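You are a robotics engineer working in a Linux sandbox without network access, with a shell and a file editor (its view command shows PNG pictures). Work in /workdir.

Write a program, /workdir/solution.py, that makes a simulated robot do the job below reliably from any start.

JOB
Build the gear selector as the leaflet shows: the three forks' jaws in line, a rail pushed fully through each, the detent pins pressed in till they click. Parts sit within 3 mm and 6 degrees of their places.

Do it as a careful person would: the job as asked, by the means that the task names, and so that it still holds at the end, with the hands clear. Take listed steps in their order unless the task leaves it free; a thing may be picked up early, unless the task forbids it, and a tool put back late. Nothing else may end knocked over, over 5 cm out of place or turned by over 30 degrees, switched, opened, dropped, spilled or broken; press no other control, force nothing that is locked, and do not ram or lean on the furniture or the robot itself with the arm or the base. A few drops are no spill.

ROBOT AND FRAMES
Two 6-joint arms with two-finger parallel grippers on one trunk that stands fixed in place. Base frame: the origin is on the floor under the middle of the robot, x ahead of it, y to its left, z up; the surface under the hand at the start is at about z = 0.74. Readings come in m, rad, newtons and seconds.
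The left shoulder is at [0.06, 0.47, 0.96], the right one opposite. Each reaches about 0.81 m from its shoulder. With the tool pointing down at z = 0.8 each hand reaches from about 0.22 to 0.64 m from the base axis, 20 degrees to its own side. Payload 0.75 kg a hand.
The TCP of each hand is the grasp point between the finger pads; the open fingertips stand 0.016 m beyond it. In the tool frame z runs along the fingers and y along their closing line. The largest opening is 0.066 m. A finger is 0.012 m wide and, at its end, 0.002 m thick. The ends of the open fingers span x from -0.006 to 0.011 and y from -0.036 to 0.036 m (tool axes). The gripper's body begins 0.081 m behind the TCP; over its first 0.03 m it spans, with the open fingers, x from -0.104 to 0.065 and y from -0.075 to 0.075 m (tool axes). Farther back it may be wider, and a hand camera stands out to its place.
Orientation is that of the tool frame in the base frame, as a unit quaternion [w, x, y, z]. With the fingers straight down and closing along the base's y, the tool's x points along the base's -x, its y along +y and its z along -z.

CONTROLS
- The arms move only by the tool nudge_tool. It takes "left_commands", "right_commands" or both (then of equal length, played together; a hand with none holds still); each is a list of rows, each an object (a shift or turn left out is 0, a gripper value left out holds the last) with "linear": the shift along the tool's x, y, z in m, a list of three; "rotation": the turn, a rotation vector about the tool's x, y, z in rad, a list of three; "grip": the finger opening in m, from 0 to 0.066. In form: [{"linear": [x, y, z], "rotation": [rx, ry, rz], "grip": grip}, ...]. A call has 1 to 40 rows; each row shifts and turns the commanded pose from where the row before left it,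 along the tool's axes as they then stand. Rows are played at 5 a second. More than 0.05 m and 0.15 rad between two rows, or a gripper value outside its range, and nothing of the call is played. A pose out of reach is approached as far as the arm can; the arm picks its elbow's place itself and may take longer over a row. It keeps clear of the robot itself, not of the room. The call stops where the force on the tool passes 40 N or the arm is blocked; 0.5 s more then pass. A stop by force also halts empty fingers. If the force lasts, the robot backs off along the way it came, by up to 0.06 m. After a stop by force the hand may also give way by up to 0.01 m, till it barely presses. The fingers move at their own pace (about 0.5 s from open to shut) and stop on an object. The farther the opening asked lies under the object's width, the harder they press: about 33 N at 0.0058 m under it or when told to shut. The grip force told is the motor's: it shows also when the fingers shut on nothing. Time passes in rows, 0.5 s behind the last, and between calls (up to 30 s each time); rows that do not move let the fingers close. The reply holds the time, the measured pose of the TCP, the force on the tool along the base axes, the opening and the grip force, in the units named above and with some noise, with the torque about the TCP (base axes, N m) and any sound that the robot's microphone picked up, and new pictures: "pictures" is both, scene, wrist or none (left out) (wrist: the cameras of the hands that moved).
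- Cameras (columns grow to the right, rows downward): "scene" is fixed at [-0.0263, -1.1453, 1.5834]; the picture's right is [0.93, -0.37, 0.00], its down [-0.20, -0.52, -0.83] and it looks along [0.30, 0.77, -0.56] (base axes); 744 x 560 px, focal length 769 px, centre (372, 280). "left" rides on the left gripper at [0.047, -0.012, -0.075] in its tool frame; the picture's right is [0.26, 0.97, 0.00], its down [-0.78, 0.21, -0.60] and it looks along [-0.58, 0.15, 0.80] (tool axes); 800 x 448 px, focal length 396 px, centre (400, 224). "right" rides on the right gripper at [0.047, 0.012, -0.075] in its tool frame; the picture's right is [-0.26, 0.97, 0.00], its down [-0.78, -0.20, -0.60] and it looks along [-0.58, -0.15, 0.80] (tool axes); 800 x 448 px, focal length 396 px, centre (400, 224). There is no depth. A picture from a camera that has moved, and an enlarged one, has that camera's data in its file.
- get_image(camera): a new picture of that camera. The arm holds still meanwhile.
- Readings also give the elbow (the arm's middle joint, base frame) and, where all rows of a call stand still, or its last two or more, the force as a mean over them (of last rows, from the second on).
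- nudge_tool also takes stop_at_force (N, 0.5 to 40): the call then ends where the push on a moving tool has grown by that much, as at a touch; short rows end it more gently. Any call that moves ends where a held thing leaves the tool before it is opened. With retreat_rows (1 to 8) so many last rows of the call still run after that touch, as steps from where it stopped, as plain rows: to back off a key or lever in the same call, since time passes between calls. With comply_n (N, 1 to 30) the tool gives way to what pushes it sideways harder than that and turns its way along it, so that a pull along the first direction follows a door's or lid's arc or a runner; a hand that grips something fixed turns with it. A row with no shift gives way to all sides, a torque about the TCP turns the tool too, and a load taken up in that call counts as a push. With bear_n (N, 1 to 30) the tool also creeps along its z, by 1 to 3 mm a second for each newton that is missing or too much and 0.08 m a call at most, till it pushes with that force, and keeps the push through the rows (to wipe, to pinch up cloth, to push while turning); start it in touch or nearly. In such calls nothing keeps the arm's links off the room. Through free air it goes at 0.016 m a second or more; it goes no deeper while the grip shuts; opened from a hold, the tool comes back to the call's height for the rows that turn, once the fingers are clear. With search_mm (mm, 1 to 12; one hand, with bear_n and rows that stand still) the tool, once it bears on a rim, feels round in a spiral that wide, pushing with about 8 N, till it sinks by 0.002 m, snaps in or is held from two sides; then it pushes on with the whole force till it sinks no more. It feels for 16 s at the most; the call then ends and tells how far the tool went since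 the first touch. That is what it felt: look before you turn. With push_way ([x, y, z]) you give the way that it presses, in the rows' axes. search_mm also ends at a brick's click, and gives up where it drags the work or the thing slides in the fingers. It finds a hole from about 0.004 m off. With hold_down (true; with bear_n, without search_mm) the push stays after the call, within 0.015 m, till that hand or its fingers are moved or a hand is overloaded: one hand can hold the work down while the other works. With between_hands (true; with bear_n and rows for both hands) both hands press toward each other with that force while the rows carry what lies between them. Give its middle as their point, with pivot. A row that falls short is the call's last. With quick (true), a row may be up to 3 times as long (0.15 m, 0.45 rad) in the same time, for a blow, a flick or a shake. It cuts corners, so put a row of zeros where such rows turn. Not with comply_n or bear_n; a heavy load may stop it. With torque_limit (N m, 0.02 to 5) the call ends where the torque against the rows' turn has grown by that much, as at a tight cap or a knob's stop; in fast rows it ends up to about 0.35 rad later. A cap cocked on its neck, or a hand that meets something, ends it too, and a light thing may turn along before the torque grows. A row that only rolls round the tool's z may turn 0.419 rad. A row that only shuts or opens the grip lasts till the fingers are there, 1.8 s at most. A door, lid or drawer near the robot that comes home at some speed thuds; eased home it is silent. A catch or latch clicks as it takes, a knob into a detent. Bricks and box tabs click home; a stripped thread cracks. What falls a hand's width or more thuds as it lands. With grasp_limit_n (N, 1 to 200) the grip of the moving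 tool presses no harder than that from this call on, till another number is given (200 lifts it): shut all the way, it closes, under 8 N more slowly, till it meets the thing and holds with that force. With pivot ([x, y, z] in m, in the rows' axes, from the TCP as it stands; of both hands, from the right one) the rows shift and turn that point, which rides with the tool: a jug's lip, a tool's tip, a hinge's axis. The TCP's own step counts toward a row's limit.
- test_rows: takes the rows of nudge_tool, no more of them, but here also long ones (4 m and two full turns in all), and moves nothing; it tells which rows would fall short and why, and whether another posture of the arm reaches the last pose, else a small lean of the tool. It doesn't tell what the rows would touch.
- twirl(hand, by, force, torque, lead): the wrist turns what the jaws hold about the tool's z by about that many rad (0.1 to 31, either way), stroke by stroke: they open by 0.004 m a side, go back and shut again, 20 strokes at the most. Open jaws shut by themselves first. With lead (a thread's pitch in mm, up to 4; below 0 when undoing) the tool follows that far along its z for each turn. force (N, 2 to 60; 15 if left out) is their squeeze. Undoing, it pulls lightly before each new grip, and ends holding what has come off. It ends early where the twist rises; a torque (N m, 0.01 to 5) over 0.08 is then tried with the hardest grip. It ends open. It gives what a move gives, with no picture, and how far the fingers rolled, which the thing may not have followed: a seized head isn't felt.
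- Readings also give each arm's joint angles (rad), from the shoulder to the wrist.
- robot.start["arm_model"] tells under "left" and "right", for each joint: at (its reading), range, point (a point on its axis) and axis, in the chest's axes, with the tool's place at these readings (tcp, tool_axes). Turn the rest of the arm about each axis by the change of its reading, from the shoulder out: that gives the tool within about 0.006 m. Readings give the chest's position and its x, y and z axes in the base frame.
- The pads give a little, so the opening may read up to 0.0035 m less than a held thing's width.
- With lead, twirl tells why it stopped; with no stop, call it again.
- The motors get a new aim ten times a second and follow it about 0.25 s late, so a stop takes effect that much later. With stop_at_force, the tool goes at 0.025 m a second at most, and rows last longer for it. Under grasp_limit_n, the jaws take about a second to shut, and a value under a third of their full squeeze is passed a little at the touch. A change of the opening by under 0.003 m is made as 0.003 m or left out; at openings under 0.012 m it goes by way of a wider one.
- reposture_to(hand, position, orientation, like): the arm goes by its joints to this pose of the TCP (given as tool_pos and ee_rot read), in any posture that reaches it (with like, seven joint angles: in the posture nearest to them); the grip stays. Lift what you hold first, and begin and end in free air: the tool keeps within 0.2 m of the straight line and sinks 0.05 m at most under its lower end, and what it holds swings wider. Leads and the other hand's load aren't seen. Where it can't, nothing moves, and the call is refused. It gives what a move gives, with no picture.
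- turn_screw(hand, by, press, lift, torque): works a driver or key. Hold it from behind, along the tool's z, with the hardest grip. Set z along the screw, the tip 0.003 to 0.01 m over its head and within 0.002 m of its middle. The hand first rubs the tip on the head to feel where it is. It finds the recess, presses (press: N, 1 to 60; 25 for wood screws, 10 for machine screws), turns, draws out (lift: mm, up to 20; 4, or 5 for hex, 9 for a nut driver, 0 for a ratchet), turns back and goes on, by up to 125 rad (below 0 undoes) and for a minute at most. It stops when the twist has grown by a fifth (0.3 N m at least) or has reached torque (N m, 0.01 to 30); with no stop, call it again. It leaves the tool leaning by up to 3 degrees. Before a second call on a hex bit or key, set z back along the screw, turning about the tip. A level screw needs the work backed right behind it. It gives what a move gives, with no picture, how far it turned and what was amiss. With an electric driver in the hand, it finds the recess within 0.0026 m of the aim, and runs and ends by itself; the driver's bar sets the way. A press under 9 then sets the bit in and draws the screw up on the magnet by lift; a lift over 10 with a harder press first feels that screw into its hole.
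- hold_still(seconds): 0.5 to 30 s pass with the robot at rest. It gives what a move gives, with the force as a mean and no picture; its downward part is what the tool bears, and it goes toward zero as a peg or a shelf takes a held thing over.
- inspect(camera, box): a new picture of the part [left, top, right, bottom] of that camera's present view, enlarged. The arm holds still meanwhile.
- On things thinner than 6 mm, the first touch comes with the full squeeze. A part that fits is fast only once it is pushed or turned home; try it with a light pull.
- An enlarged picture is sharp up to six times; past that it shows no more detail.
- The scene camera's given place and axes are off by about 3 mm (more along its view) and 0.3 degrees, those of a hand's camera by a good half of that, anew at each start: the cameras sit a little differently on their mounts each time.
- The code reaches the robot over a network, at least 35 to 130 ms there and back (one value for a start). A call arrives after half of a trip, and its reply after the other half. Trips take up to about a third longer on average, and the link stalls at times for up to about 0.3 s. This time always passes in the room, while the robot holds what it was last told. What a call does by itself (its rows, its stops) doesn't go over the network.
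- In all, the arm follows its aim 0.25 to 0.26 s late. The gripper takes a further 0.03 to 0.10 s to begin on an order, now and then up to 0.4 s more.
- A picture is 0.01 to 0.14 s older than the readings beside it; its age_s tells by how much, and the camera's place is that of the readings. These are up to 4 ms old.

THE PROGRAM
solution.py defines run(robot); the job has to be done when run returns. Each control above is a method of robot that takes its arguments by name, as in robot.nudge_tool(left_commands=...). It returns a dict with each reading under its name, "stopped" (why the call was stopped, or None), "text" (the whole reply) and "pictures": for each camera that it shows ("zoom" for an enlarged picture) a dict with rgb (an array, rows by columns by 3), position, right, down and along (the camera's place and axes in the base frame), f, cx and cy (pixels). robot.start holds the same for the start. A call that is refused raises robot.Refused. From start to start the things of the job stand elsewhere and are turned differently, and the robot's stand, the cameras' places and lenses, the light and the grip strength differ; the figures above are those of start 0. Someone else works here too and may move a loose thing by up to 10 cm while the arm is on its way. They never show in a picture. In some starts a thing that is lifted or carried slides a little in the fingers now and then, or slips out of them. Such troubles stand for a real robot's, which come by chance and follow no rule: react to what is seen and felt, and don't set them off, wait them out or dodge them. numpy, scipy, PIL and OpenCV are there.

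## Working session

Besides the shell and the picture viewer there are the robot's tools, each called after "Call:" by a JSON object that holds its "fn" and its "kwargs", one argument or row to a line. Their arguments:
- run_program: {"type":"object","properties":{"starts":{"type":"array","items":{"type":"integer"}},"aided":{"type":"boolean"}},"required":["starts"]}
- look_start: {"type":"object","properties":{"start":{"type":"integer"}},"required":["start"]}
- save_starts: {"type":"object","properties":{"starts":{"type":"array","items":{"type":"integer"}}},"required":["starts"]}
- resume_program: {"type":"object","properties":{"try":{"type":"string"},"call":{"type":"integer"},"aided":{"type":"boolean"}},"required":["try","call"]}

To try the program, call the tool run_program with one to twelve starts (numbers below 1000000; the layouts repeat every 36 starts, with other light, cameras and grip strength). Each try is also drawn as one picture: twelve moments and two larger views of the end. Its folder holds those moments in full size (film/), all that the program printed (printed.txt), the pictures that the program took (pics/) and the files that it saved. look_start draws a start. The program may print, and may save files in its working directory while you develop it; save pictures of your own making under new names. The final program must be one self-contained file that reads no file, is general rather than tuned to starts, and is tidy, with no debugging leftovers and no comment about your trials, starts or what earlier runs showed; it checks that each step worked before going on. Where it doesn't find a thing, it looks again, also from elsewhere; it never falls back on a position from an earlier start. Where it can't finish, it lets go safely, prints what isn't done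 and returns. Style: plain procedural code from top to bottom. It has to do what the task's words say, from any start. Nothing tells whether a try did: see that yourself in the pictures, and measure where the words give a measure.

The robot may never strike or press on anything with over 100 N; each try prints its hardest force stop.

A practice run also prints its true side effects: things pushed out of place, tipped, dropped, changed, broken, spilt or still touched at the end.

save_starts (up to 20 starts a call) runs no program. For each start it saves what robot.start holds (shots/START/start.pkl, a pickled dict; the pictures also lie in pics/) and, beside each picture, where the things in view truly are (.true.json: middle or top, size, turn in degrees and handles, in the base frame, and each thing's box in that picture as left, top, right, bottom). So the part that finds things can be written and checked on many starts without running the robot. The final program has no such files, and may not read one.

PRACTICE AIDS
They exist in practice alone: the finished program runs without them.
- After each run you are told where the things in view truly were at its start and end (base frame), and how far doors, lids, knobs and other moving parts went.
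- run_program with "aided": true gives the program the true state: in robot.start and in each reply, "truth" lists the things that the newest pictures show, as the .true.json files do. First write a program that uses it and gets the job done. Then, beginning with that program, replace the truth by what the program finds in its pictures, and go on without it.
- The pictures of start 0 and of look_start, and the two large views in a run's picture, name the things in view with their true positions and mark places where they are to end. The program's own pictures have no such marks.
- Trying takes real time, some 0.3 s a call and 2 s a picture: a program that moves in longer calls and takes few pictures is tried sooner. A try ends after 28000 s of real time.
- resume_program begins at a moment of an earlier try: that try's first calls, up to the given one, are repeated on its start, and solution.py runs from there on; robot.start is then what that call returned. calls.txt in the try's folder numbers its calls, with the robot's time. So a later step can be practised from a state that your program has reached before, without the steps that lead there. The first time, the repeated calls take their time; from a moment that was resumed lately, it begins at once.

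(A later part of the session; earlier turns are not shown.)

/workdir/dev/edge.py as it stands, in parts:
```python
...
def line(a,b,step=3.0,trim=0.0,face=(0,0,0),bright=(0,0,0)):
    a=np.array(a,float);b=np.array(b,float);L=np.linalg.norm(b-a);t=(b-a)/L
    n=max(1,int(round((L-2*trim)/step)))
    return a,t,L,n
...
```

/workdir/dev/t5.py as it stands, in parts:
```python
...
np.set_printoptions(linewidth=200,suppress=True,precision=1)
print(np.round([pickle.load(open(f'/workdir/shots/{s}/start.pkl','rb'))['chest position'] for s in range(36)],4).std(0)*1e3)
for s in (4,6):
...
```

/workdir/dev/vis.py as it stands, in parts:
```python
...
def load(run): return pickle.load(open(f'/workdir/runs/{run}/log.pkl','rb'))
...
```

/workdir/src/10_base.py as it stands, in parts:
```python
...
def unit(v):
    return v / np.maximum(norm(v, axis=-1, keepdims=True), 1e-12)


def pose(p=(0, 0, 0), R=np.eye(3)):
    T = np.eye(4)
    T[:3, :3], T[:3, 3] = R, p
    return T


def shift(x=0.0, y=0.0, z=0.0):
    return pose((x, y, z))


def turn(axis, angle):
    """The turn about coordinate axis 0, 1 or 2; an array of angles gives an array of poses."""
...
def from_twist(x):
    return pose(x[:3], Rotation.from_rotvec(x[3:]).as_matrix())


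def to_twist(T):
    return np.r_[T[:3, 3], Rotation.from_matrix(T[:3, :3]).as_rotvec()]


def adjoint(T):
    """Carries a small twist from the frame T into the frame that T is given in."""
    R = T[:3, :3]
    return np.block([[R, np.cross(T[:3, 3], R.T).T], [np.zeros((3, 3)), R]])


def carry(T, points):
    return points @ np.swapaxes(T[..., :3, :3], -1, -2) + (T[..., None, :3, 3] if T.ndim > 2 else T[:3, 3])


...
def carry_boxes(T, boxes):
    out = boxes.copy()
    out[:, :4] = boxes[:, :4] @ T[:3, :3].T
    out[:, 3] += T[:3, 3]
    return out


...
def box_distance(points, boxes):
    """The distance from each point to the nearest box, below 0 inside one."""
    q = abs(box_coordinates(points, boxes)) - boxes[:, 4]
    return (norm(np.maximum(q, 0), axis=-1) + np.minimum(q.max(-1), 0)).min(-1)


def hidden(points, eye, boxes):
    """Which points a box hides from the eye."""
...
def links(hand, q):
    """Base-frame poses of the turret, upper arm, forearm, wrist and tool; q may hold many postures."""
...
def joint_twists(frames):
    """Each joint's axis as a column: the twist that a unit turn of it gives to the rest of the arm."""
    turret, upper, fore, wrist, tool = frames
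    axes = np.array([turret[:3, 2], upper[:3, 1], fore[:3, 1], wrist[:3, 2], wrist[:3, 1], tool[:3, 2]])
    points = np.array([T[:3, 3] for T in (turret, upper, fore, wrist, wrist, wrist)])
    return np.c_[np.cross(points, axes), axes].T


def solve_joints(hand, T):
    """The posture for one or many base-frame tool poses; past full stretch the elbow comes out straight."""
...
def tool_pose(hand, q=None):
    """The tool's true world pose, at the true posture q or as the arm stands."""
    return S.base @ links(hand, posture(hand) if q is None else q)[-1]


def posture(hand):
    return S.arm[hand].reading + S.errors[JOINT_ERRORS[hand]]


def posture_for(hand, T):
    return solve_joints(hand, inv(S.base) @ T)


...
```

```bash
cd /workdir/src && cat > 20_models.py <<'E'
# ------------------------------------------------------------------------------------------------ models
# An edge sample has six rows: its place, its direction, the normals of the two faces that meet there, the
# side that is known to be brighter, and (1, 0, 0) if it shows only as an outline.

NOTHING = np.zeros(3)


def line_edges(a, b, normals=(NOTHING, NOTHING), bright=NOTHING, smooth=False, trim=0.0, step=3.0):
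    a, b = np.array(a, float), np.array(b, float)
    length = norm(b - a)
    count = max(1, round((length - 2 * trim) / step))
    spots = trim + (np.arange(count) + 0.5) / count * (length - 2 * trim)
    return [(a + s * unit(b - a), unit(b - a), *normals, bright, smooth * X) for s in spots]


def circle_edges(middle, normal, radius, bright=0, count=16):
    rays = [np.cos(a) * X + np.sin(a) * np.cross(normal, X) for a in np.arange(count) * 2 * np.pi / count]
    return [(middle + radius * r, np.cross(normal, r), normal, normal, bright * r, NOTHING) for r in rays]


def rectangle_edges(x0, x1, y0, y1, z, bright=0, trim=2.0):
    corners = [(x0, y0, z), (x1, y0, z), (x1, y1, z), (x0, y1, z)]
    return [e for k, out in enumerate((-Y, X, Y, -X))
            for e in line_edges(corners[k], corners[(k + 1) % 4], bright=bright * out, trim=trim)]


def loft_edges(rings, step=2.0):
    """The convex edges of a solid that runs through rings of corners, counterclockwise about its axis."""
    rings = np.array(rings, float)
    ahead = np.roll(rings, -1, axis=1)
    axis = unit(rings[-1].mean(0) - rings[0].mean(0))
    sides = unit(np.cross(ahead[:-1] - rings[:-1], rings[1:] - rings[:-1]))
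    faces = np.concatenate([[0 * rings[0] - axis], sides, [0 * rings[0] + axis]])
    found = []
    for k, m in np.ndindex(rings.shape[:2]):
        found.append((rings[k, m], ahead[k, m], faces[k, m], faces[k + 1, m], -1))
        if k < len(sides):
            found.append((rings[k, m], rings[k + 1, m], sides[k, m - 1], sides[k, m], 1))
    return [e for a, b, n1, n2, sense in found if sense * np.cross(n1, n2) @ (b - a) > 1e-6
            for e in line_edges(a, b, (n1, n2), smooth=n1 @ n2 > 0.9, step=step)]


def slab_edges(outline, half):
    """A solid with this outline in x and z, reaching so far to both sides in y."""
    return loft_edges([[(x, y, z) for x, z in outline] for y in (half, -half)])


def round_edges(profile, step=2.0):
    """A solid of revolution about z from its (z, radius) corners."""
    angles = np.arange(24) * 2 * np.pi / 24
    return loft_edges([np.c_[r * np.cos(angles), r * np.sin(angles), 0 * angles + z] for z, r in profile], step)


def make_model(edges, boxes, core=1.0, **more):
    """The boxes hold the thing; shrunk, and narrowed to the core of a round thing, they hide what is behind."""
    boxes = np.concatenate(boxes)
    screens = boxes.copy()
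    screens[:, 4] = np.maximum(screens[:, 4] * (core, core, 1) - 0.4, 0.1)
    return Record(edges=np.array(edges), boxes=boxes, screens=screens, **more)


FLOOR, BORE_HEIGHT, BRIDGE_TOP, POCKET_TOP = 20.0, 40.0, 60.0, 28.0
WALL_FACE, PIN_ROW = -101.8, 70.0
LANES = (-38.0, 0.0, 38.0)
POCKET_ROWS = (22.0, -20.0, -62.0)


def fixture_model():
    """The housing on its plate, with the three racks beside it."""
    edges, boxes = [], []

    def block(x0, x1, y0, y1, z0, z1, trim=2.0, foot=0, posts=False):
        boxes.append(box(x0, x1, y0, y1, z0, z1))
        edges.extend(rectangle_edges(x0, x1, y0, y1, z1, trim=trim))
        if foot is not None:
            edges.extend(rectangle_edges(x0, x1, y0, y1, max(z0, 0.5), foot, trim))
        for x, y in product((x0, x1), (y0, y1)) if posts else ():
            edges.extend(line_edges((x, y, z0), (x, y, z1), trim=trim))

    def pocket(x0, x1, y0, y1, z0, z1, wall=3.0):
        edges.extend(rectangle_edges(x0, x1, y0, y1, z1) + rectangle_edges(x0, x1, y0, y1, z0)
                     + rectangle_edges(x0 + wall, x1 - wall, y0 + wall, y1 - wall, z1 - 1.2, trim=1.5))
        boxes.extend([box(x0, x0 + wall, y0, y1, z0, z1), box(x1 - wall, x1, y0, y1, z0, z1),
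                      box(x0, x1, y0, y0 + wall, z0, z1), box(x0, x1, y1 - wall, y1, z0, z1)])

    block(-75.8, 75.8, -121.8, 121.8, 0, 12.1, foot=1, posts=True)
    block(-64, 64, -107.1, 101.1, 12.1, 19.9, trim=6, foot=-1)
    block(-57.9, 57.9, WALL_FACE, -88.2, FLOOR, 54.8, trim=4, posts=True)
    block(-57.9, 57.9, 82.8, 95.8, FLOOR, 60.1, trim=4, posts=True)
    block(-57.9, 57.9, 58, 82.8, 49.2, 60.1, trim=4, posts=True)
    for side in (-1, 1):
        block(*sorted((side * 57.5, side * 60.6)), -88.2, 82.8, FLOOR, 29.8, trim=4)
        for y in (-114, 114):
            edges += circle_edges(np.array([side * 68, y, 14.8]), Z, 4.0, -1, 8)
        for y in (-60, 55):
            edges += circle_edges(np.array([side * 70, y, 18.9]), Z, 3.0, 0, 8)
            boxes.append(box(side * 62, side * 75, y - 6, y + 6, 12, 19))
    for x in LANES:
        edges += circle_edges(np.array([x, PIN_ROW, 59.4]), Z, 6.1, 1)
        for y, normal in ((WALL_FACE, -Y), (-88.2, Y), (95.8, Y)):
            edges += circle_edges(np.array([x, y, BORE_HEIGHT]), normal, 7.6)
    for (x0, x1), y in zip(((-57.2, -4.7), (-19.2, 19.2), (4.7, 57.2)), POCKET_ROWS):
        pocket(x0, x1, y - 15.3, y + 15.3, FLOOR, POCKET_TOP)

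    block(1, 169, 173.1, 247, 0, 4.1, foot=None)
    for x, y1 in ((25, 225.8), (85, 240.3), (145, 240.3)):
        pocket(x - 15.5, x + 15.5, 187, y1, 4.1, 12.5)
    for x, y in product((55, 115), (179, 239)):
        edges += circle_edges(np.array([x, y, 6.8]), Z, 3.2, 0, 6)
    block(-68.1, -32, 153.1, 297.2, 0, 16, trim=3, posts=True)
    for y in (177, 225, 273):
        edges += circle_edges(np.array([-50, y, 16]), Z, 6.5, 1)
    block(70, 190, -340, -190, 0, 3.8, foot=None)
    for y in (-218, -310):
        boxes.append(box(72, 188, y - 6, y + 6, 3.8, 21))
    return make_model(edges, boxes)


FORK_SIZES = dict(hub=16.0, thick=12.0, hub_top=34.0, cut=6.0, stem=9.0, web=4.0, middle=99.0, inner=30.0,
                  outer=38.0, pad_in=29.0, pad_out=39.0, pad_half=7.0, pad_low=93.0, top=110.0, foot=30.0,
                  foot_top=4.0, bore=7.4, root=9.0, neck=62.0)


def fork_model(crank, **changes):
    """Origin under the hub, y along the bore, z up; the jaws stand crank mm towards x."""
    d = Record(**dict(FORK_SIZES, **changes))
    low = d.hub_top - d.cut
    edges = slab_edges([(-d.hub, 0), (d.hub, 0), (d.hub, low), (d.hub - d.cut, d.hub_top),
                        (d.cut - d.hub, d.hub_top), (-d.hub, low)], d.thick)
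    boxes = [box(-d.hub, d.hub, -d.thick, d.thick, 0, low), box(d.cut - d.hub, d.hub - d.cut, -d.thick, d.thick, low, d.hub_top)]
    for side in (-1, 1):
        edges += circle_edges(np.array([0, side * d.thick, BORE_HEIGHT - FLOOR]), side * Y, d.bore)
        x0, x1 = sorted((crank + side * d.pad_in, crank + side * d.pad_out))
        edges += slab_edges([(x0, d.pad_low), (x1, d.pad_low), (x1, d.top), (x0, d.top)], d.pad_half)
        boxes.append(box(x0, x1, -d.pad_half, d.pad_half, d.pad_low, d.top))
    arc = np.linspace(-80, 80, 13) * DEG
    edges += slab_edges([(crank + r * np.sin(a), d.middle - r * np.cos(a))
                         for r, angles in ((d.outer, arc), (d.inner, arc[::-1])) for a in angles], d.web)
    for a in arc[1::2]:
        boxes.append(carry_boxes(shift(crank, 0, d.middle) @ turn(1, -a), box(-8, 8, -d.web, d.web, -d.outer, -d.inner)))
    edges += slab_edges([(-d.root, d.hub_top), (d.root, d.hub_top), (crank + d.stem, d.neck), (crank - d.stem, d.neck)], d.web)
    slant = np.arctan2(crank, d.neck - d.hub_top)
    half = d.stem * np.cos(slant)
    boxes.append(carry_boxes(shift(z=d.hub_top) @ turn(1, slant), box(-half, half, -d.web, d.web, 0, (d.neck - d.hub_top) / np.cos(slant))))
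    if crank:
        edges += slab_edges([(d.hub, 0), (d.foot, 0), (d.foot, d.foot_top), (d.hub, d.foot_top)], d.thick)
        boxes.append(box(d.hub, d.foot, -d.thick, d.thick, 0, d.foot_top))
    edges = [e for e in edges if box_distance(e[0] + 0.8 * unit(e[2] + e[3]), np.concatenate(boxes)) > -0.3]
    return make_model(edges, boxes, crank=crank, round=False, middle=np.array([crank / 2, 0, 55]))


RAIL_LENGTH, KNOB_LENGTH, PIN_LENGTH, HEAD_LENGTH = 225.0, 24.0, 28.0, 13.0


def rail_model():
    """Origin at the knob's free end, z towards the tip."""
    profile = [(0, 8), (1, 9), (KNOB_LENGTH - 1, 9), (KNOB_LENGTH, 8), (KNOB_LENGTH, 6), (RAIL_LENGTH - 6, 6), (RAIL_LENGTH, 3.5)]
    return make_model(round_edges(profile, 3.0), [box(-9, 9, -9, 9, 0, KNOB_LENGTH), box(-6, 6, -6, 6, KNOB_LENGTH, RAIL_LENGTH)],
                      core=0.75, round=True, middle=RAIL_LENGTH / 2 * Z)


def pin_model():
    """Origin on top of the head, z towards the tip."""
    profile = [(0, 8.2), (0.8, 9), (HEAD_LENGTH - 0.8, 9), (HEAD_LENGTH, 8.2), (HEAD_LENGTH, 6), (23.5, 6), (25, 4.5)]
    return make_model(round_edges(profile, 1.0), [box(-9, 9, -9, 9, 0, HEAD_LENGTH), box(-6, 6, -6, 6, HEAD_LENGTH, PIN_LENGTH - 2)],
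                      core=0.75, round=True, middle=11.0 * Z)


FIXTURES = fixture_model()
MODELS = {"cranked fork": fork_model(38.0), "straight fork": fork_model(0.0), "rail": rail_model(), "pin": pin_model()}


def finger_boxes(opening):
    """The fingers in the tool frame, in slices from the tip to the root."""
    return np.concatenate([box(x0, x1, side * opening / 2, side * (opening / 2 + thick), z0, z1)
                           for side in (-1, 1) for z0, z1, x0, x1, thick in FINGER_SLICES])


FINGER_SLICES = [(4, 16, -7, 10, 4), (-12, 4, -11, 14, 8), (-35, -12, -18, 20, 14), (-60, -35, -26, 27, 22), (-81, -60, -32, 32, 30)]
HAND_BOXES = np.concatenate([box(-35, 35, -75, 75, -111, -81), box(-104, -35, -25, 25, -125, -81), box(35, 65, -35, 35, -111, -81),
                             box(-35, 35, -35, 35, -215, -111)])
LINK_BOXES = (box(-70, 70, -70, 70, -130, 30), box(-45, 45, -45, 45, 0, UPPER_ARM + 20), box(-35, 35, -35, 35, -20, FOREARM))


def arm_boxes(hand, q=None):
    frames = links(hand, posture(hand) if q is None else q)
    gripper = np.concatenate([HAND_BOXES, finger_boxes(S.arm[hand].opening)])
    return np.concatenate([carry_boxes(S.base @ T, b) for T, b in zip(frames[:3] + frames[4:], LINK_BOXES + (gripper,))])


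E
cat > 30_vision.py <<'E'
# ------------------------------------------------------------------------------------------------ vision

def make_view(camera, picture):
    """A picture with what is known of its camera, and with the arms as they stood."""
    rgb = picture["rgb"].astype(np.float32)
    red, green, blue = rgb.transpose(2, 0, 1)
    shades = np.dstack([rgb.mean(2), 1.5 * (red - green), blue - (red + green) / 2])
    view = Record(camera=camera, rgb=picture["rgb"], shades=cv2.GaussianBlur(shades, (0, 0), 0.6), f=picture["f"],
                  centre=np.array([picture["cx"], picture["cy"]]), size=np.array(rgb.shape[1::-1]),
                  told=told_pose(picture), grain=None)
    if camera in HANDS:
        view.reading = solve_joints(camera, view.told @ inv(S.mount[camera]))
    if S.base is not None:
        view.T = predict_camera(view)[0]
        view.arms = np.concatenate([arm_boxes(hand) for hand in HANDS])
        view.arms = view.arms[[box_distance(view.T[:3, 3], b[None]) > 1 for b in view.arms]]
    return view


def told_pose(picture):
    axes = np.c_[picture["right"], picture["down"], picture["along"]]
    return pose(1000 * np.array(picture["position"]), Rotation.from_matrix(axes).as_matrix())


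def project(view, points):
    """Pixels and depths of world points."""
    inside = (points - view.T[:3, 3]) @ view.T[:3, :3]
    return view.centre + view.f * inside[..., :2] / np.maximum(inside[..., 2:], 1.0), inside[..., 2]


def pixel_rays(view, pixels):
    flat = (np.asarray(pixels, float) - view.centre) / view.f
    return unit(np.concatenate([flat, np.ones(flat.shape[:-1] + (1,))], -1) @ view.T[:3, :3].T)


def in_picture(view, pixels, depths):
    return (depths > 25) & ((pixels > 4) & (pixels < view.size - 4)).all(-1)


def shown_edges(model, T, view, screens=None):
    """The edge samples of a model at T that a view should show, with their pixels and normals there."""
    edges = model.edges
    eye = carry(inv(T), view.T[:3, 3])
    sight = unit(eye - edges[:, 0])
    first, second = (sight * edges[:, 2]).sum(1), (sight * edges[:, 3]).sum(1)
    outline = first * second <= 0
    faced = np.where(edges[:, 5, 0] > 0, outline, (np.maximum(first, second) > 0.15) | (first == 0))
    faced &= abs((sight * edges[:, 1]).sum(1)) < 0.97
    edges, outline = edges[faced], outline[faced]
    points = carry(T, edges[:, 0])
    pixels, depths = project(view, points)
    keep = in_picture(view, pixels, depths)
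    if screens is not None:
        lifted = edges[keep, 0] + 0.5 * (edges[keep, 2] + edges[keep, 3])
        keep[keep] = ~(hidden(lifted, eye, model.screens) | hidden(carry(T, lifted), view.T[:3, 3], screens))
    edges, points, pixels = edges[keep], points[keep], pixels[keep]
    normals = unit(project(view, points + 0.1 * edges[:, 1] @ T[:3, :3].T)[0] - pixels)[:, ::-1] * (1, -1)
    bright = ((project(view, points + 0.1 * edges[:, 4] @ T[:3, :3].T)[0] - pixels) * normals).sum(1)
    return Record(points=edges[:, 0], pixels=pixels, normals=normals, bright=np.sign(bright.round(6)),
                  weight=np.where(outline[keep], 1.0, 0.5), scale=view.f / depths[keep])


def find_edges(view, shown, reach):
    """How far along its normal the likeliest edge lies from each sample, in pixels, and how clear it is."""
    step = max(0.5, reach / 16)
    offsets = np.arange(-reach - 2 * step, reach + 2.01 * step, step)
    across = shown.pixels[:, None] + offsets[:, None] * shown.normals[:, None] - 0.5
    profile = 0
    for aside in (-1.2, 0, 1.2):
        spots = (across + aside * max(1, step) * shown.normals[:, None, ::-1] * (1, -1)).astype(np.float32)
        profile = profile + cv2.remap(view.shades, spots, None, cv2.INTER_LINEAR, borderMode=cv2.BORDER_REPLICATE) / 3
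    change = profile[:, 2:] - profile[:, :-2]
    slope = norm(change, axis=2)
    slope[shown.bright[:, None] * change[..., 0] < -0.5 * slope] = 0
    peak = (slope[:, 1:-1] >= slope[:, :-2]) & (slope[:, 1:-1] > slope[:, 2:])
    contrast = slope[:, 1:-1] / (profile[:, 2:-2, 0] + 40) / min(1, 2 * step)
    clear = peak * contrast ** 2 / (contrast ** 2 + 0.05 ** 2) * np.sqrt(np.minimum(contrast / 0.3, 1))
    best = np.argmax(clear * np.exp(-1.5 * (offsets[2:-2] / reach) ** 2), 1)
    rows = np.arange(len(best))
    before, top, after = (slope[rows, best + k] for k in range(3))
    between = np.clip(0.5 * (before - after) / np.minimum(before - 2 * top + after, -1e-6), -1, 1)
    return offsets[best + 2] + step * between, clear[rows, best]


def fit(model, T, views, belief, screens, reaches=(5, 3, 2, 1.2, 0.8)):
    """Moves a model from T onto the edges that the views show; belief is the information held about T.

    Gives the pose, the information that the views add, the share of edge found and the number of samples.
    """
    start = T
    for reach in reaches:
        matches = []
        for view in views:
            shown = shown_edges(model, T, view, np.concatenate([screens, view.arms]))
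            if len(shown.points) >= 8:
                pixels = max(2.5, reach * np.median(shown.scale))
                offsets, clear = find_edges(view, shown, pixels)
                matches.append((view, shown, (shown.pixels * shown.normals).sum(1) + offsets, clear, pixels))
        if not matches:
            return Record(T=T, information=np.zeros((6, 6)), quality=0.0, count=0)
        for _ in range(3):
            information, pull, found, total = np.zeros((6, 6)), np.zeros(6), 0.0, 0.0
            for view, shown, target, clear, pixels in matches:
                into = inv(view.T) @ T
                inside = carry(into, shown.points)
                flat = inside[:, :2] / inside[:, 2:]
                miss = target - ((view.centre + view.f * flat) * shown.normals).sum(1)
                slope = view.f / inside[:, 2:] * np.c_[shown.normals, -(shown.normals * flat).sum(1)] @ into[:3, :3]
                J = np.c_[slope, np.cross(shown.points, slope)]
                weight = shown.weight * clear / (1 + (miss / (0.3 * pixels)) ** 2)
                weight *= min(1, 40 / max(weight.sum(), 1)) / (0.5 ** 2 + (0.25 * shown.scale) ** 2)
                information += J.T @ (J * weight[:, None])
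                pull += J.T @ (weight * miss)
                found += (shown.weight * clear * np.exp(-0.5 * (miss / (0.45 * pixels)) ** 2)).sum()
                total += shown.weight.sum()
            T = T @ from_twist(np.linalg.solve(information + belief, pull + belief @ to_twist(inv(T) @ start)))
    return Record(T=T, information=information, quality=found / total, count=total)


def believe(*spreads):
    """The information about a pose whose shifts (mm) and turns (degrees) are known so well."""
    return np.diag(1 / (np.array(spreads) * (1, 1, 1, DEG, DEG, DEG)) ** 2)


def grain(view):
    """The direction of the edges about each pixel, as a vector of twice their normal's angle."""
    if view.grain is None:
        smooth = cv2.GaussianBlur(view.shades, (0, 0), 0.7)
        gx, gy = cv2.Sobel(smooth, -1, 1, 0) / 8, cv2.Sobel(smooth, -1, 0, 1) / 8
        doubled = np.dstack([(gx * gx - gy * gy).sum(2), 2 * (gx * gy).sum(2)])
        size = norm(doubled, axis=2) + 1e-6
        contrast = size / (smooth[..., 0] + 40) ** 2
        view.grain = cv2.GaussianBlur(doubled * (contrast / (contrast + 0.03 ** 2) / size)[..., None], (0, 0), 1.5)
    return view.grain


def agreement(view, pixels, normals):
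    """How well the picture's edges at these pixels lie across these normals, from -1 to 1."""
    spots = np.clip(pixels, 0, view.size - 1).astype(int)
    there = grain(view)[spots[..., 1], spots[..., 0]] * in_picture(view, pixels, np.inf)[..., None]
    return there[..., 0] * (normals[..., 0] ** 2 - normals[..., 1] ** 2) + there[..., 1] * 2 * normals.prod(-1)


# ------------------------------------------------------------------------------------------- calibration
# The unknown errors: the base's place in the world, each arm's joint offsets, each camera's seat.

JOINT_ERRORS = {"left": slice(6, 12), "right": slice(12, 18)}
CAMERA_ERRORS = {"left": slice(18, 24), "right": slice(24, 30), "scene": slice(30, 36)}
ERROR_SPREADS = np.r_[15, 15, 1.5, 3e-4, 3e-4, 0.03, [0.04] * 12, ([2.0] * 3 + [0.004] * 3) * 2, 4, 4, 8, [0.006] * 3]
MODEL_SLACK = np.diag(np.repeat([0.25, 0.0008], 3) ** 2)


def predict_camera(view):
    """A view's world pose by the calibration, and how a change of each error would move it."""
    J = np.zeros((6, len(S.errors)))
    J[:, :6] = np.eye(6)
    T = view.told
    if view.camera in HANDS:
        frames = links(view.camera, view.reading + S.errors[JOINT_ERRORS[view.camera]])
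        J[:, JOINT_ERRORS[view.camera]] = adjoint(S.base) @ joint_twists(frames)
        T = frames[-1] @ S.mount[view.camera]
    T = S.base @ T @ from_twist(S.errors[CAMERA_ERRORS[view.camera]])
    J[:, CAMERA_ERRORS[view.camera]] = adjoint(T)
    return T, J


def calibrate():
    """Solves for the errors from all the views that were placed against the fixtures."""
    for _ in range(4):
        information = np.diag(ERROR_SPREADS ** -2.0)
        pull = -information @ S.errors
        for fix in S.fixes:
            T, J = predict_camera(fix)
            miss = to_twist(fix.T @ inv(T))
            weight = fix.weight / (1 + miss @ fix.weight @ miss / 30) if fix.used else fix.weight
            fix.used = True
            information += J.T @ weight @ J
            pull += J.T @ weight @ miss
        S.covariance = inv(information)
        S.errors = S.errors + S.covariance @ pull
        S.base = from_twist(S.errors[:6]) @ S.first_base


def swing_onto_fixtures(view, reach=70):
    """Turns a view whose aim is only roughly known till the fixtures' edges meet the picture's."""
    field = np.pad(grain(view), ((reach, reach), (reach, reach), (0, 0)))
    start, best = view.T, (0, view.T)
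    for roll, closer in product(np.arange(-6, 7, 2) * DEG, (-10, 0, 10)):
        view.T = start @ shift(z=closer) @ turn(2, roll)
        shown = shown_edges(FIXTURES, np.eye(4), view, view.arms)
        score = np.zeros((2 * reach + 1, 2 * reach + 1), np.float32)
        for (x, y), (a, b) in zip(shown.pixels[::2].astype(int), shown.normals[::2]):
            score += field[y:y + len(score), x:x + len(score)] @ np.float32([a * a - b * b, 2 * a * b])
        if score.max() > best[0]:
            middle = shown.pixels.mean(0)
            moved = middle + np.unravel_index(score.argmax(), score.shape)[::-1] - reach
            swing = np.cross(pixel_rays(view, moved), pixel_rays(view, middle)) @ view.T[:3, :3]
            best = (score.max(), view.T @ from_twist(np.r_[NOTHING, swing]))
    view.T = best[1]


def localise(view):
    """Places a view against the fixtures if it shows enough of them, and adds it to the calibration."""
    predicted, J = predict_camera(view)
    covariance = J @ S.covariance @ J.T + 4 * MODEL_SLACK
    doubt = np.sqrt(np.trace(covariance[:3, :3]))
    if doubt > 6 and view.camera in HANDS:
        swing_onto_fixtures(view)
    reaches = (8, 6, 4, 3, 2, 1.2, 0.8) if doubt > 3 else (2.5, 1.5, 0.8)
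    result = fit(FIXTURES, np.eye(4), [view], inv(covariance), part_screens(), reaches)
    view.quality, view.count = result.quality, result.count
    view.placed = result.count >= 60 and result.quality >= 0.3
    if not view.placed:
        view.T = predicted
        return view
    view.T = inv(result.T) @ view.T
    weight = inv(inv(result.information + believe(1e3, 1e3, 1e3, 90, 90, 90)) + MODEL_SLACK)
    S.fixes.append(Record(camera=view.camera, told=view.told, reading=getattr(view, "reading", None), T=view.T,
                          weight=weight, used=False))
    calibrate()
    return view


def find_housing(picture):
    """Seeks the fixtures over the whole bench in the scene picture, and starts the calibration there."""
    view = make_view("scene", picture)
    view.T, best = view.told, (0, None)
    shifts = np.array([(x, y, 0) for x in np.arange(-190, 191, 3.0) for y in np.arange(-290, 291, 3.0)])
    for yaw in np.arange(-20, 21, 2.5) * DEG:
        T = shift(420, 0, BENCH_HEIGHT) @ turn(2, yaw)
        shown = shown_edges(FIXTURES, T, view, np.zeros((0, 5, 3)))
        score = sum(agreement(view, project(view, point + shifts)[0], normal)
                    for point, normal in zip(carry(T, shown.points[::5]), shown.normals[::5]))
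        if score.max() > best[0]:
            best = (score.max(), pose(shifts[score.argmax()]) @ T)
    S.base = S.first_base = inv(best[1])
    S.errors, S.covariance, S.fixes = np.zeros(36), np.diag(ERROR_SPREADS ** 2), []
    return localise(make_view("scene", picture))


def part_screens(but=None):
    return np.concatenate([np.zeros((0, 5, 3))] + [carry_boxes(part.T, MODELS[part.kind].screens)
                                                    for part in S.parts if part is not but])


E
cat > 40_motion.py <<'E'
# ------------------------------------------------------------------------------------------------ motion
# The joints lag behind their aims by a sag and by friction, which depends on the way they last moved. Each
# aim is set ahead by that lag, and the lag is learned from where the joints come to rest.

LAG_BY_TORQUE = np.array([0, 3.25, 1.2, 10, 5, 10]) * 1e-3
LAG_MIDDLE = np.array([0, 1.0, 2.0, 0, 0, 0]) * 1e-3
FRICTION = np.array([2.6, 7.5, 5.0, 3.5, 4.0, 4.0]) * 1e-3
FRICTION_BY_TORQUE = np.array([0, 1.65, 0.3, 0, 0, 0]) * 1e-3
FULLY_OPEN = 66.0


def note(reply):
    """Takes in the readings of a reply."""
    for hand, arm in S.arm.items():
        arm.reading = np.array(reply[hand + "_joint angles"])[JOINT_INDEX] * JOINT_SIGN[hand]
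        arm.opening = 1000 * reply[hand + "_opening"]
        arm.force = np.array(reply[hand + "_ft_force"])
    return reply


def gravity_torques(hand, q):
    frames = links(hand, q)
    lumps = ((frames[2][:3, 3], 0.80, 2), (frames[3][:3, 3], 0.78, 3), (frames[4][:3, 3], 0.38, 6))
    twists, torques = joint_twists(frames), np.zeros(6)
    for point, mass, joints in lumps:
        weight = -9.81e-3 * mass * Z
        torques[:joints] += (np.r_[weight, np.cross(point, weight)] @ twists)[:joints]
    return torques


def lag(hand, reading, way):
    """Reading less aim for joints that have last moved this way (1 or -1)."""
    torques = gravity_torques(hand, reading)
    learned = np.where(way > 0, *S.arm[hand].learned)
    return LAG_MIDDLE + LAG_BY_TORQUE * torques - way * (FRICTION + FRICTION_BY_TORQUE * abs(torques)) + learned


def reposture(hand, reading):
    """Goes by the joints to a posture as it reads; this also makes the commanded pose known."""
    arm = S.arm[hand]
    T = links(hand, reading)[-1]
    x, y, z, w = Rotation.from_matrix(T[:3, :3]).as_quat()
    like = np.insert(reading * JOINT_SIGN[hand], 2, 0.0)
    before = arm.reading
    note(S.robot.reposture_to(hand=hand, position=list(T[:3, 3] / 1000), orientation=[w, x, y, z], like=list(like)))
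    arm.aim, arm.way, arm.synced = reading, np.where(reading > before, 1, -1), True


def rows_between(hand, aim, goal):
    """The rows that take the commanded pose from one posture to another."""
    start, end = links(hand, aim)[-1], links(hand, goal)[-1]
    step = to_twist(inv(start) @ end)
    if norm(step[:3]) > 48 or norm(step[3:]) > 0.14:
        return rows_between(hand, aim, (aim + goal) / 2) + rows_between(hand, (aim + goal) / 2, goal)
    return [{"linear": list(step[:3] / 1000), "rotation": list(step[3:])}]


def follow(hand, path, grip=None, free=True, **options):
    """Moves through true postures, one a row. The lag is learned only from a move that ends in free air."""
    arm = S.arm[hand]
    readings = np.array(path) - S.errors[JOINT_ERRORS[hand]]
    rows, at, aim, way, moved = [], arm.reading, arm.aim, arm.way, np.zeros(6, bool)
    for reading in readings:
        moving = abs(reading - at) > 8e-4
        way = np.where(moving, np.sign(reading - at), way)
        ahead = lag(hand, reading, way)
        if not rows:
            slack = np.where(moving & (way != arm.way), at - ahead, aim)
            rows, aim = rows_between(hand, aim, slack), slack
        goal = np.where(moving, reading - ahead, aim)
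        rows += rows_between(hand, aim, goal)
        at, aim, moved = np.where(moving, reading, at), goal, moved | moving
    if grip is not None:
        rows[0]["grip"] = grip / 1000
    arm.aim, arm.way = aim, way
    rows.append({})
    for k in range(0, len(rows), 40):
        reply = note(S.robot.nudge_tool(**{hand + "_commands": rows[k:k + 40]}, **options))
        if reply["stopped"]:
            arm.synced = False
            return reply
    if free:
        surprise = np.clip(arm.reading - at, -0.02, 0.02) * moved
        arm.learned += 0.5 * surprise * np.array([way > 0, way < 0])
    return reply


def joint_steps(hand, nodes, speed=28.0):
    """Postures along straight joint moves through nodes, so many mm a row, easing in and out."""
    fine = np.concatenate([np.linspace(a, b, 20, endpoint=False) for a, b in zip(nodes, nodes[1:])] + [nodes[-1:]])
    places = links(hand, fine)[-1][:, :3, 3]
    effort = np.maximum(norm(np.diff(places, axis=0), axis=1), 260 * norm(np.diff(fine, axis=0), axis=1))
    covered = np.r_[0, np.cumsum(effort + 1e-9)]
    count = int(covered[-1] / speed) + 3
    pace = np.minimum(1, np.minimum(np.arange(count) + 1, count - np.arange(count)) / 3)
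    spots = np.cumsum(pace) / pace.sum() * covered[-1]
    return np.array([np.interp(spots, covered, column) for column in fine.T]).T


def straight_steps(hand, start, end, step=8.0):
    """Postures along the straight line between two world poses of the tool."""
    twist = to_twist(inv(start) @ end)
    count = int(max(norm(twist[:3]), 200 * norm(twist[3:])) / step) + 1
    return posture_for(hand, np.array([start @ from_twist(twist * (k + 1) / count) for k in range(count)]))


def settle(hand, T, point=NOTHING, within=0.5, tries=5):
    """Corrects the pose till a point of the tool is where T wants it; gives the distance that is left."""
    for attempt in range(tries + 1):
        miss = norm(carry(tool_pose(hand), point) - carry(T, point))
        if miss < within or attempt == tries:
            return miss
        follow(hand, [posture_for(hand, T)])


def set_grip(hand, opening):
    note(S.robot.nudge_tool(**{hand + "_commands": [{"grip": opening / 1000}, {}]}))
    return S.arm[hand].opening


def picture_from(camera):
    return localise(make_view(camera, S.robot.get_image(camera=camera)["pictures"][camera]))


def zoom_from(camera, corners):
    return localise(make_view(camera, S.robot.inspect(camera=camera, box=[int(c) for c in corners])["pictures"]["zoom"]))


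E
cat > 90_run.py <<'E'
# --------------------------------------------------------------------------------------------------- job

def begin(robot):
    S.__dict__.clear()
    S.robot, S.base, S.errors, S.parts, S.mount = robot, None, np.zeros(36), [], {}
    S.arm = {hand: Record(learned=np.zeros((2, 6)), held=None) for hand in HANDS}
    note(robot.start)
    for hand in HANDS:
        S.mount[hand] = inv(links(hand, S.arm[hand].reading)[-1]) @ told_pose(robot.start["pictures"][hand])
E
cat > /workdir/dev/build.sh <<'E'
#!/bin/bash
cat /workdir/src/*.py > /workdir/dev/main.py
E
chmod +x /workdir/dev/build.sh; /workdir/dev/build.sh; cd /workdir/dev; cat > dv.py <<'E'
import sys,pickle,json,glob,time,os
sys.path.insert(0,'/workdir/dev')
import numpy as np, cv2
import main as M
from main import *
from vis import mont
np.set_printoptions(linewidth=200,suppress=True,precision=2)
def start_of(n): return pickle.load(open(f'/workdir/shots/{n%36}/start.pkl','rb'))
def truth_of(n):
    out={}
    for f in glob.glob(f'/workdir/shots/{n%36}/pics/*.true.json'):
        for t in json.load(open(f))['things']: out[(t['name'],)+tuple(t['centre'])]=t
    return list(out.values())
def origin_of(n):
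    c=min((t['centre'] for t in truth_of(n) if t['name']=='cranked fork'),key=lambda c:c[0])
    return np.array([c[0]*1e3-85,c[1]*1e3-233.5,740])
def draw(view,items,sc=1,occl=True):
    im=cv2.resize(view.rgb,None,fx=sc,fy=sc,interpolation=cv2.INTER_CUBIC)
    for model,T in items:
        sh=shown_edges(model,T,view,view.arms if occl else None)
        for p,w in zip(sh.pixels,sh.weight): cv2.circle(im,tuple(int(a) for a in np.round((p*sc-.5)*8)),8,(255,0,0) if w==1 else (0,80,255),-1,cv2.LINE_AA,3)
    return im
def drawboxes(im,view,boxes,col=(255,255,0),sc=1):
    for b in boxes:
        C=np.array([b[3]+(np.array(s)*b[4])@b[:3] for s in product((-1,1),repeat=3)]); u,z=project(view,C)
        for i in range(8):
            for k in(1,2,4):
                if i&k==0 and z[i]>5 and z[i|k]>5: cv2.line(im,tuple(int(a) for a in u[i]*sc),tuple(int(a) for a in u[i|k]*sc),col,1,cv2.LINE_AA)
    return im
class Rec:
    def __init__(s,robot):
        s._r=robot; s.start=robot.start; s.Refused=robot.Refused; s.calls=[]
    def __getattr__(s,name):
        def f(**k):
            try: r=getattr(s._r,name)(**k)
            except s.Refused as e: s.calls.append((name,k,e.args)); raise
            s.calls.append((name,k,r)); return r
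        return f
    def save(s,extra=None):
        def pk(r):
            if not isinstance(r,dict): return r
            return dict(r,pictures={c:dict(p,rgb=cv2.imencode('.png',p['rgb'],[cv2.IMWRITE_PNG_COMPRESSION,1])[1]) for c,p in (r.get('pictures') or {}).items()})
        pickle.dump(dict(start=pk(s.start),calls=[(n,k,pk(r)) for n,k,r in s.calls],extra=extra),open('rec.pkl','wb'))
class End(BaseException): pass
def unpk(r): return dict(r,pictures={c:dict(p,rgb=cv2.imdecode(p['rgb'],1)) for c,p in r['pictures'].items()})
def rundir(run): return sorted(glob.glob(f'/workdir/runs/{run}*'))[-1]
class Replay:
    class Refused(Exception): pass
    def __init__(s,run=None,stop=None,start=None):
        if start is not None: s.start=start; return
        d=pickle.load(open(rundir(run)+'/rec.pkl','rb')); s.start=unpk(d['start']); s.calls=d['calls']; s.i=0; s.stop=stop or len(s.calls); s.extra=d['extra']; s.n=int(rundir(run).split('start')[-1])
    def __getattr__(s,name):
        def f(**k):
            if s.i>=s.stop or s.calls[s.i][0]!=name: raise End(s.i,name)
            r=s.calls[s.i][2]; s.i+=1
            if not isinstance(r,dict): raise s.Refused(*r)
            return unpk(r)
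        return f
E
cat > t11.py <<'E'
from dv import *
ims=[]
for n in range(36):
    st=start_of(n); begin(Replay(start=st)); t=time.time(); v=find_housing(st['pictures']['scene']); T=inv(S.base)
    print(n,'%.2f %d'%(v.quality,v.count),T[:3,3]-origin_of(n),'%.1f'%(to_twist(T)[5]/DEG),'%.1fs'%(time.time()-t),end=' | ' if n%2==0 else '\n')
E
python3 t11.py
```

```text
Still running in the background as job /tmp/bash_jobs.1000/dcd03e9f0999 (pid 2196).
```

```bash
cat /tmp/bash_jobs.1000/dcd03e9f0999/stdout /tmp/bash_jobs.1000/dcd03e9f0999/stderr; kill -- -$(cat /tmp/bash_jobs.1000/dcd03e9f0999/pid); nproc; top -bn1 | head -12
```

```text
0 0.69 2263 [-6.6  -2.83 -0.05] 0.3 16.1s | 1 0.69 2269 [ 4.8  -1.82 -0.1 ] -0.1 16.5s
2 0.64 2203 [ 6.06  1.36 -0.25] 0.1 14.8s | 3 0.61 2305 [ 4.25 -1.94  0.08] -0.0 16.9s
4 0.69 2248 [ 2.5  -3.31 -0.2 ] 0.1 16.8s | 5 0.64 2290 [ 0.61 -3.03 -0.05] 0.0 17.7s
6 0.72 2381 [-1.06  1.14 -0.07] 0.1 18.5s | 7 0.65 2150 [ 0.5  -3.28 -0.06] -0.2 16.5s
8 0.60 2266 [-0.28  1.77 -0.07] 0.1 16.8s | 9 0.59 1462 [13.3  -3.62  0.04] 0.2 14.8s
10 0.65 939 [ 5.65  1.62 -0.05] -0.1 17.2s | 11 0.62 2299 [-3.35 -1.9  -0.17] -0.3 16.9s
12 0.62 2215 [ 3.75 -2.36  0.03] 0.0 15.4s | 13 0.61 2238 [ 1.78  0.07 -0.06] -0.2 17.2s
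14 0.68 2419 [ 2.43  0.04 -0.12] 0.1 15.9s | 15 0.62 2090 [ 2.26  3.05 -0.15] -0.0 18.5s
16 0.66 794 [ 1.93 -2.73 -0.15] 0.3 19.5s | 17 0.62 1943 [ 3.41  0.62 -0.2 ] -0.0 17.1s
18 0.66 2151 [ 0.99 -0.99 -0.07] 0.1 15.0s | 19 0.64 1556 [-0.71 -3.7   0.03] 0.3 17.9s
20 0.54 2141 [ 3.46 -5.67 -0.09] 0.0 17.5s | 21 0.69 1081 [-1.91 -4.2  -0.02] 0.2 15.8s
22 0.69 2306 [ 2.6  -3.6  -0.15] -0.0 17.0s | 23 0.69 2329 [-3.33  3.28 -0.09] -0.0 17.6s
24 0.65 2228 [-6.03  0.48 -0.13] -0.1 18.0s | 25 0.62 2397 [-4.68 -4.12 -0.22] 0.1 16.4s
26 0.61 1905 [-0.82 -2.55 -0.14] -0.2 16.9s | 27 0.62 2292 [ 3.71 -1.22 -0.03] 0.2 16.5s
28 0.55 1541 [ -1.25 -11.41   0.13] 0.0 17.1s | 29 0.63 2249 [ 2.36 -6.61  0.02] -0.1 15.5s
30 0.76 689 [ 2.57 -5.83 -0.1 ] -0.1 17.1s | 31 0.57 2309 [0.88 0.97 0.09] 0.1 14.5s
32 0.66 1913 [-0.77  4.31 -0.16] 0.0 16.7s | 33 0.55 1383 [-1.58 -0.72 -0.16] -0.1 18.4s
34 0.63 1816 [-1.72 -7.95 -0.12] -0.1 17.6s | 35 0.67 2289 [ 0.92 -2.31 -0.07] -0.3 18.7s
2
top - 21:56:44 up 53 min,  0 users,  load average: 0.03, 0.50, 0.50
Tasks: 79 total, 1 running, 78 sleep, 0 d-sleep, 0 stopped, 0 zombie
%Cpu(s):  0.0 us,  0.0 sy,  0.0 ni, 97.6 id,  2.4 wa,  0.0 hi,  0.0 si,  0.0 st 
MiB Mem :   3984.7 total,   3790.6 free,    276.9 used,     82.6 buff/cache     
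MiB Swap:      0.0 total,      0.0 free,      0.0 used.   3707.9 avail Mem 

  PID USER      PR  NI    VIRT    RES    SHR S  %CPU  %MEM     TIME+ COMMAND
    1 root      10 -10   64828  12796   9916 S   0.0   0.3   0:12.51 process_a+
    2 root      20   0       0      0      0 S   0.0   0.0   0:00.00 kthreadd
    3 root      20   0       0      0      0 S   0.0   0.0   0:00.00 pool_work+
    4 root       0 -20       0      0      0 I   0.0   0.0   0:00.00 kworker/R+
    5 root       0 -20       0      0      0 I   0.0   0.0   0:00.00 kworker/R+bash: kill: (-2196) - No such process
```

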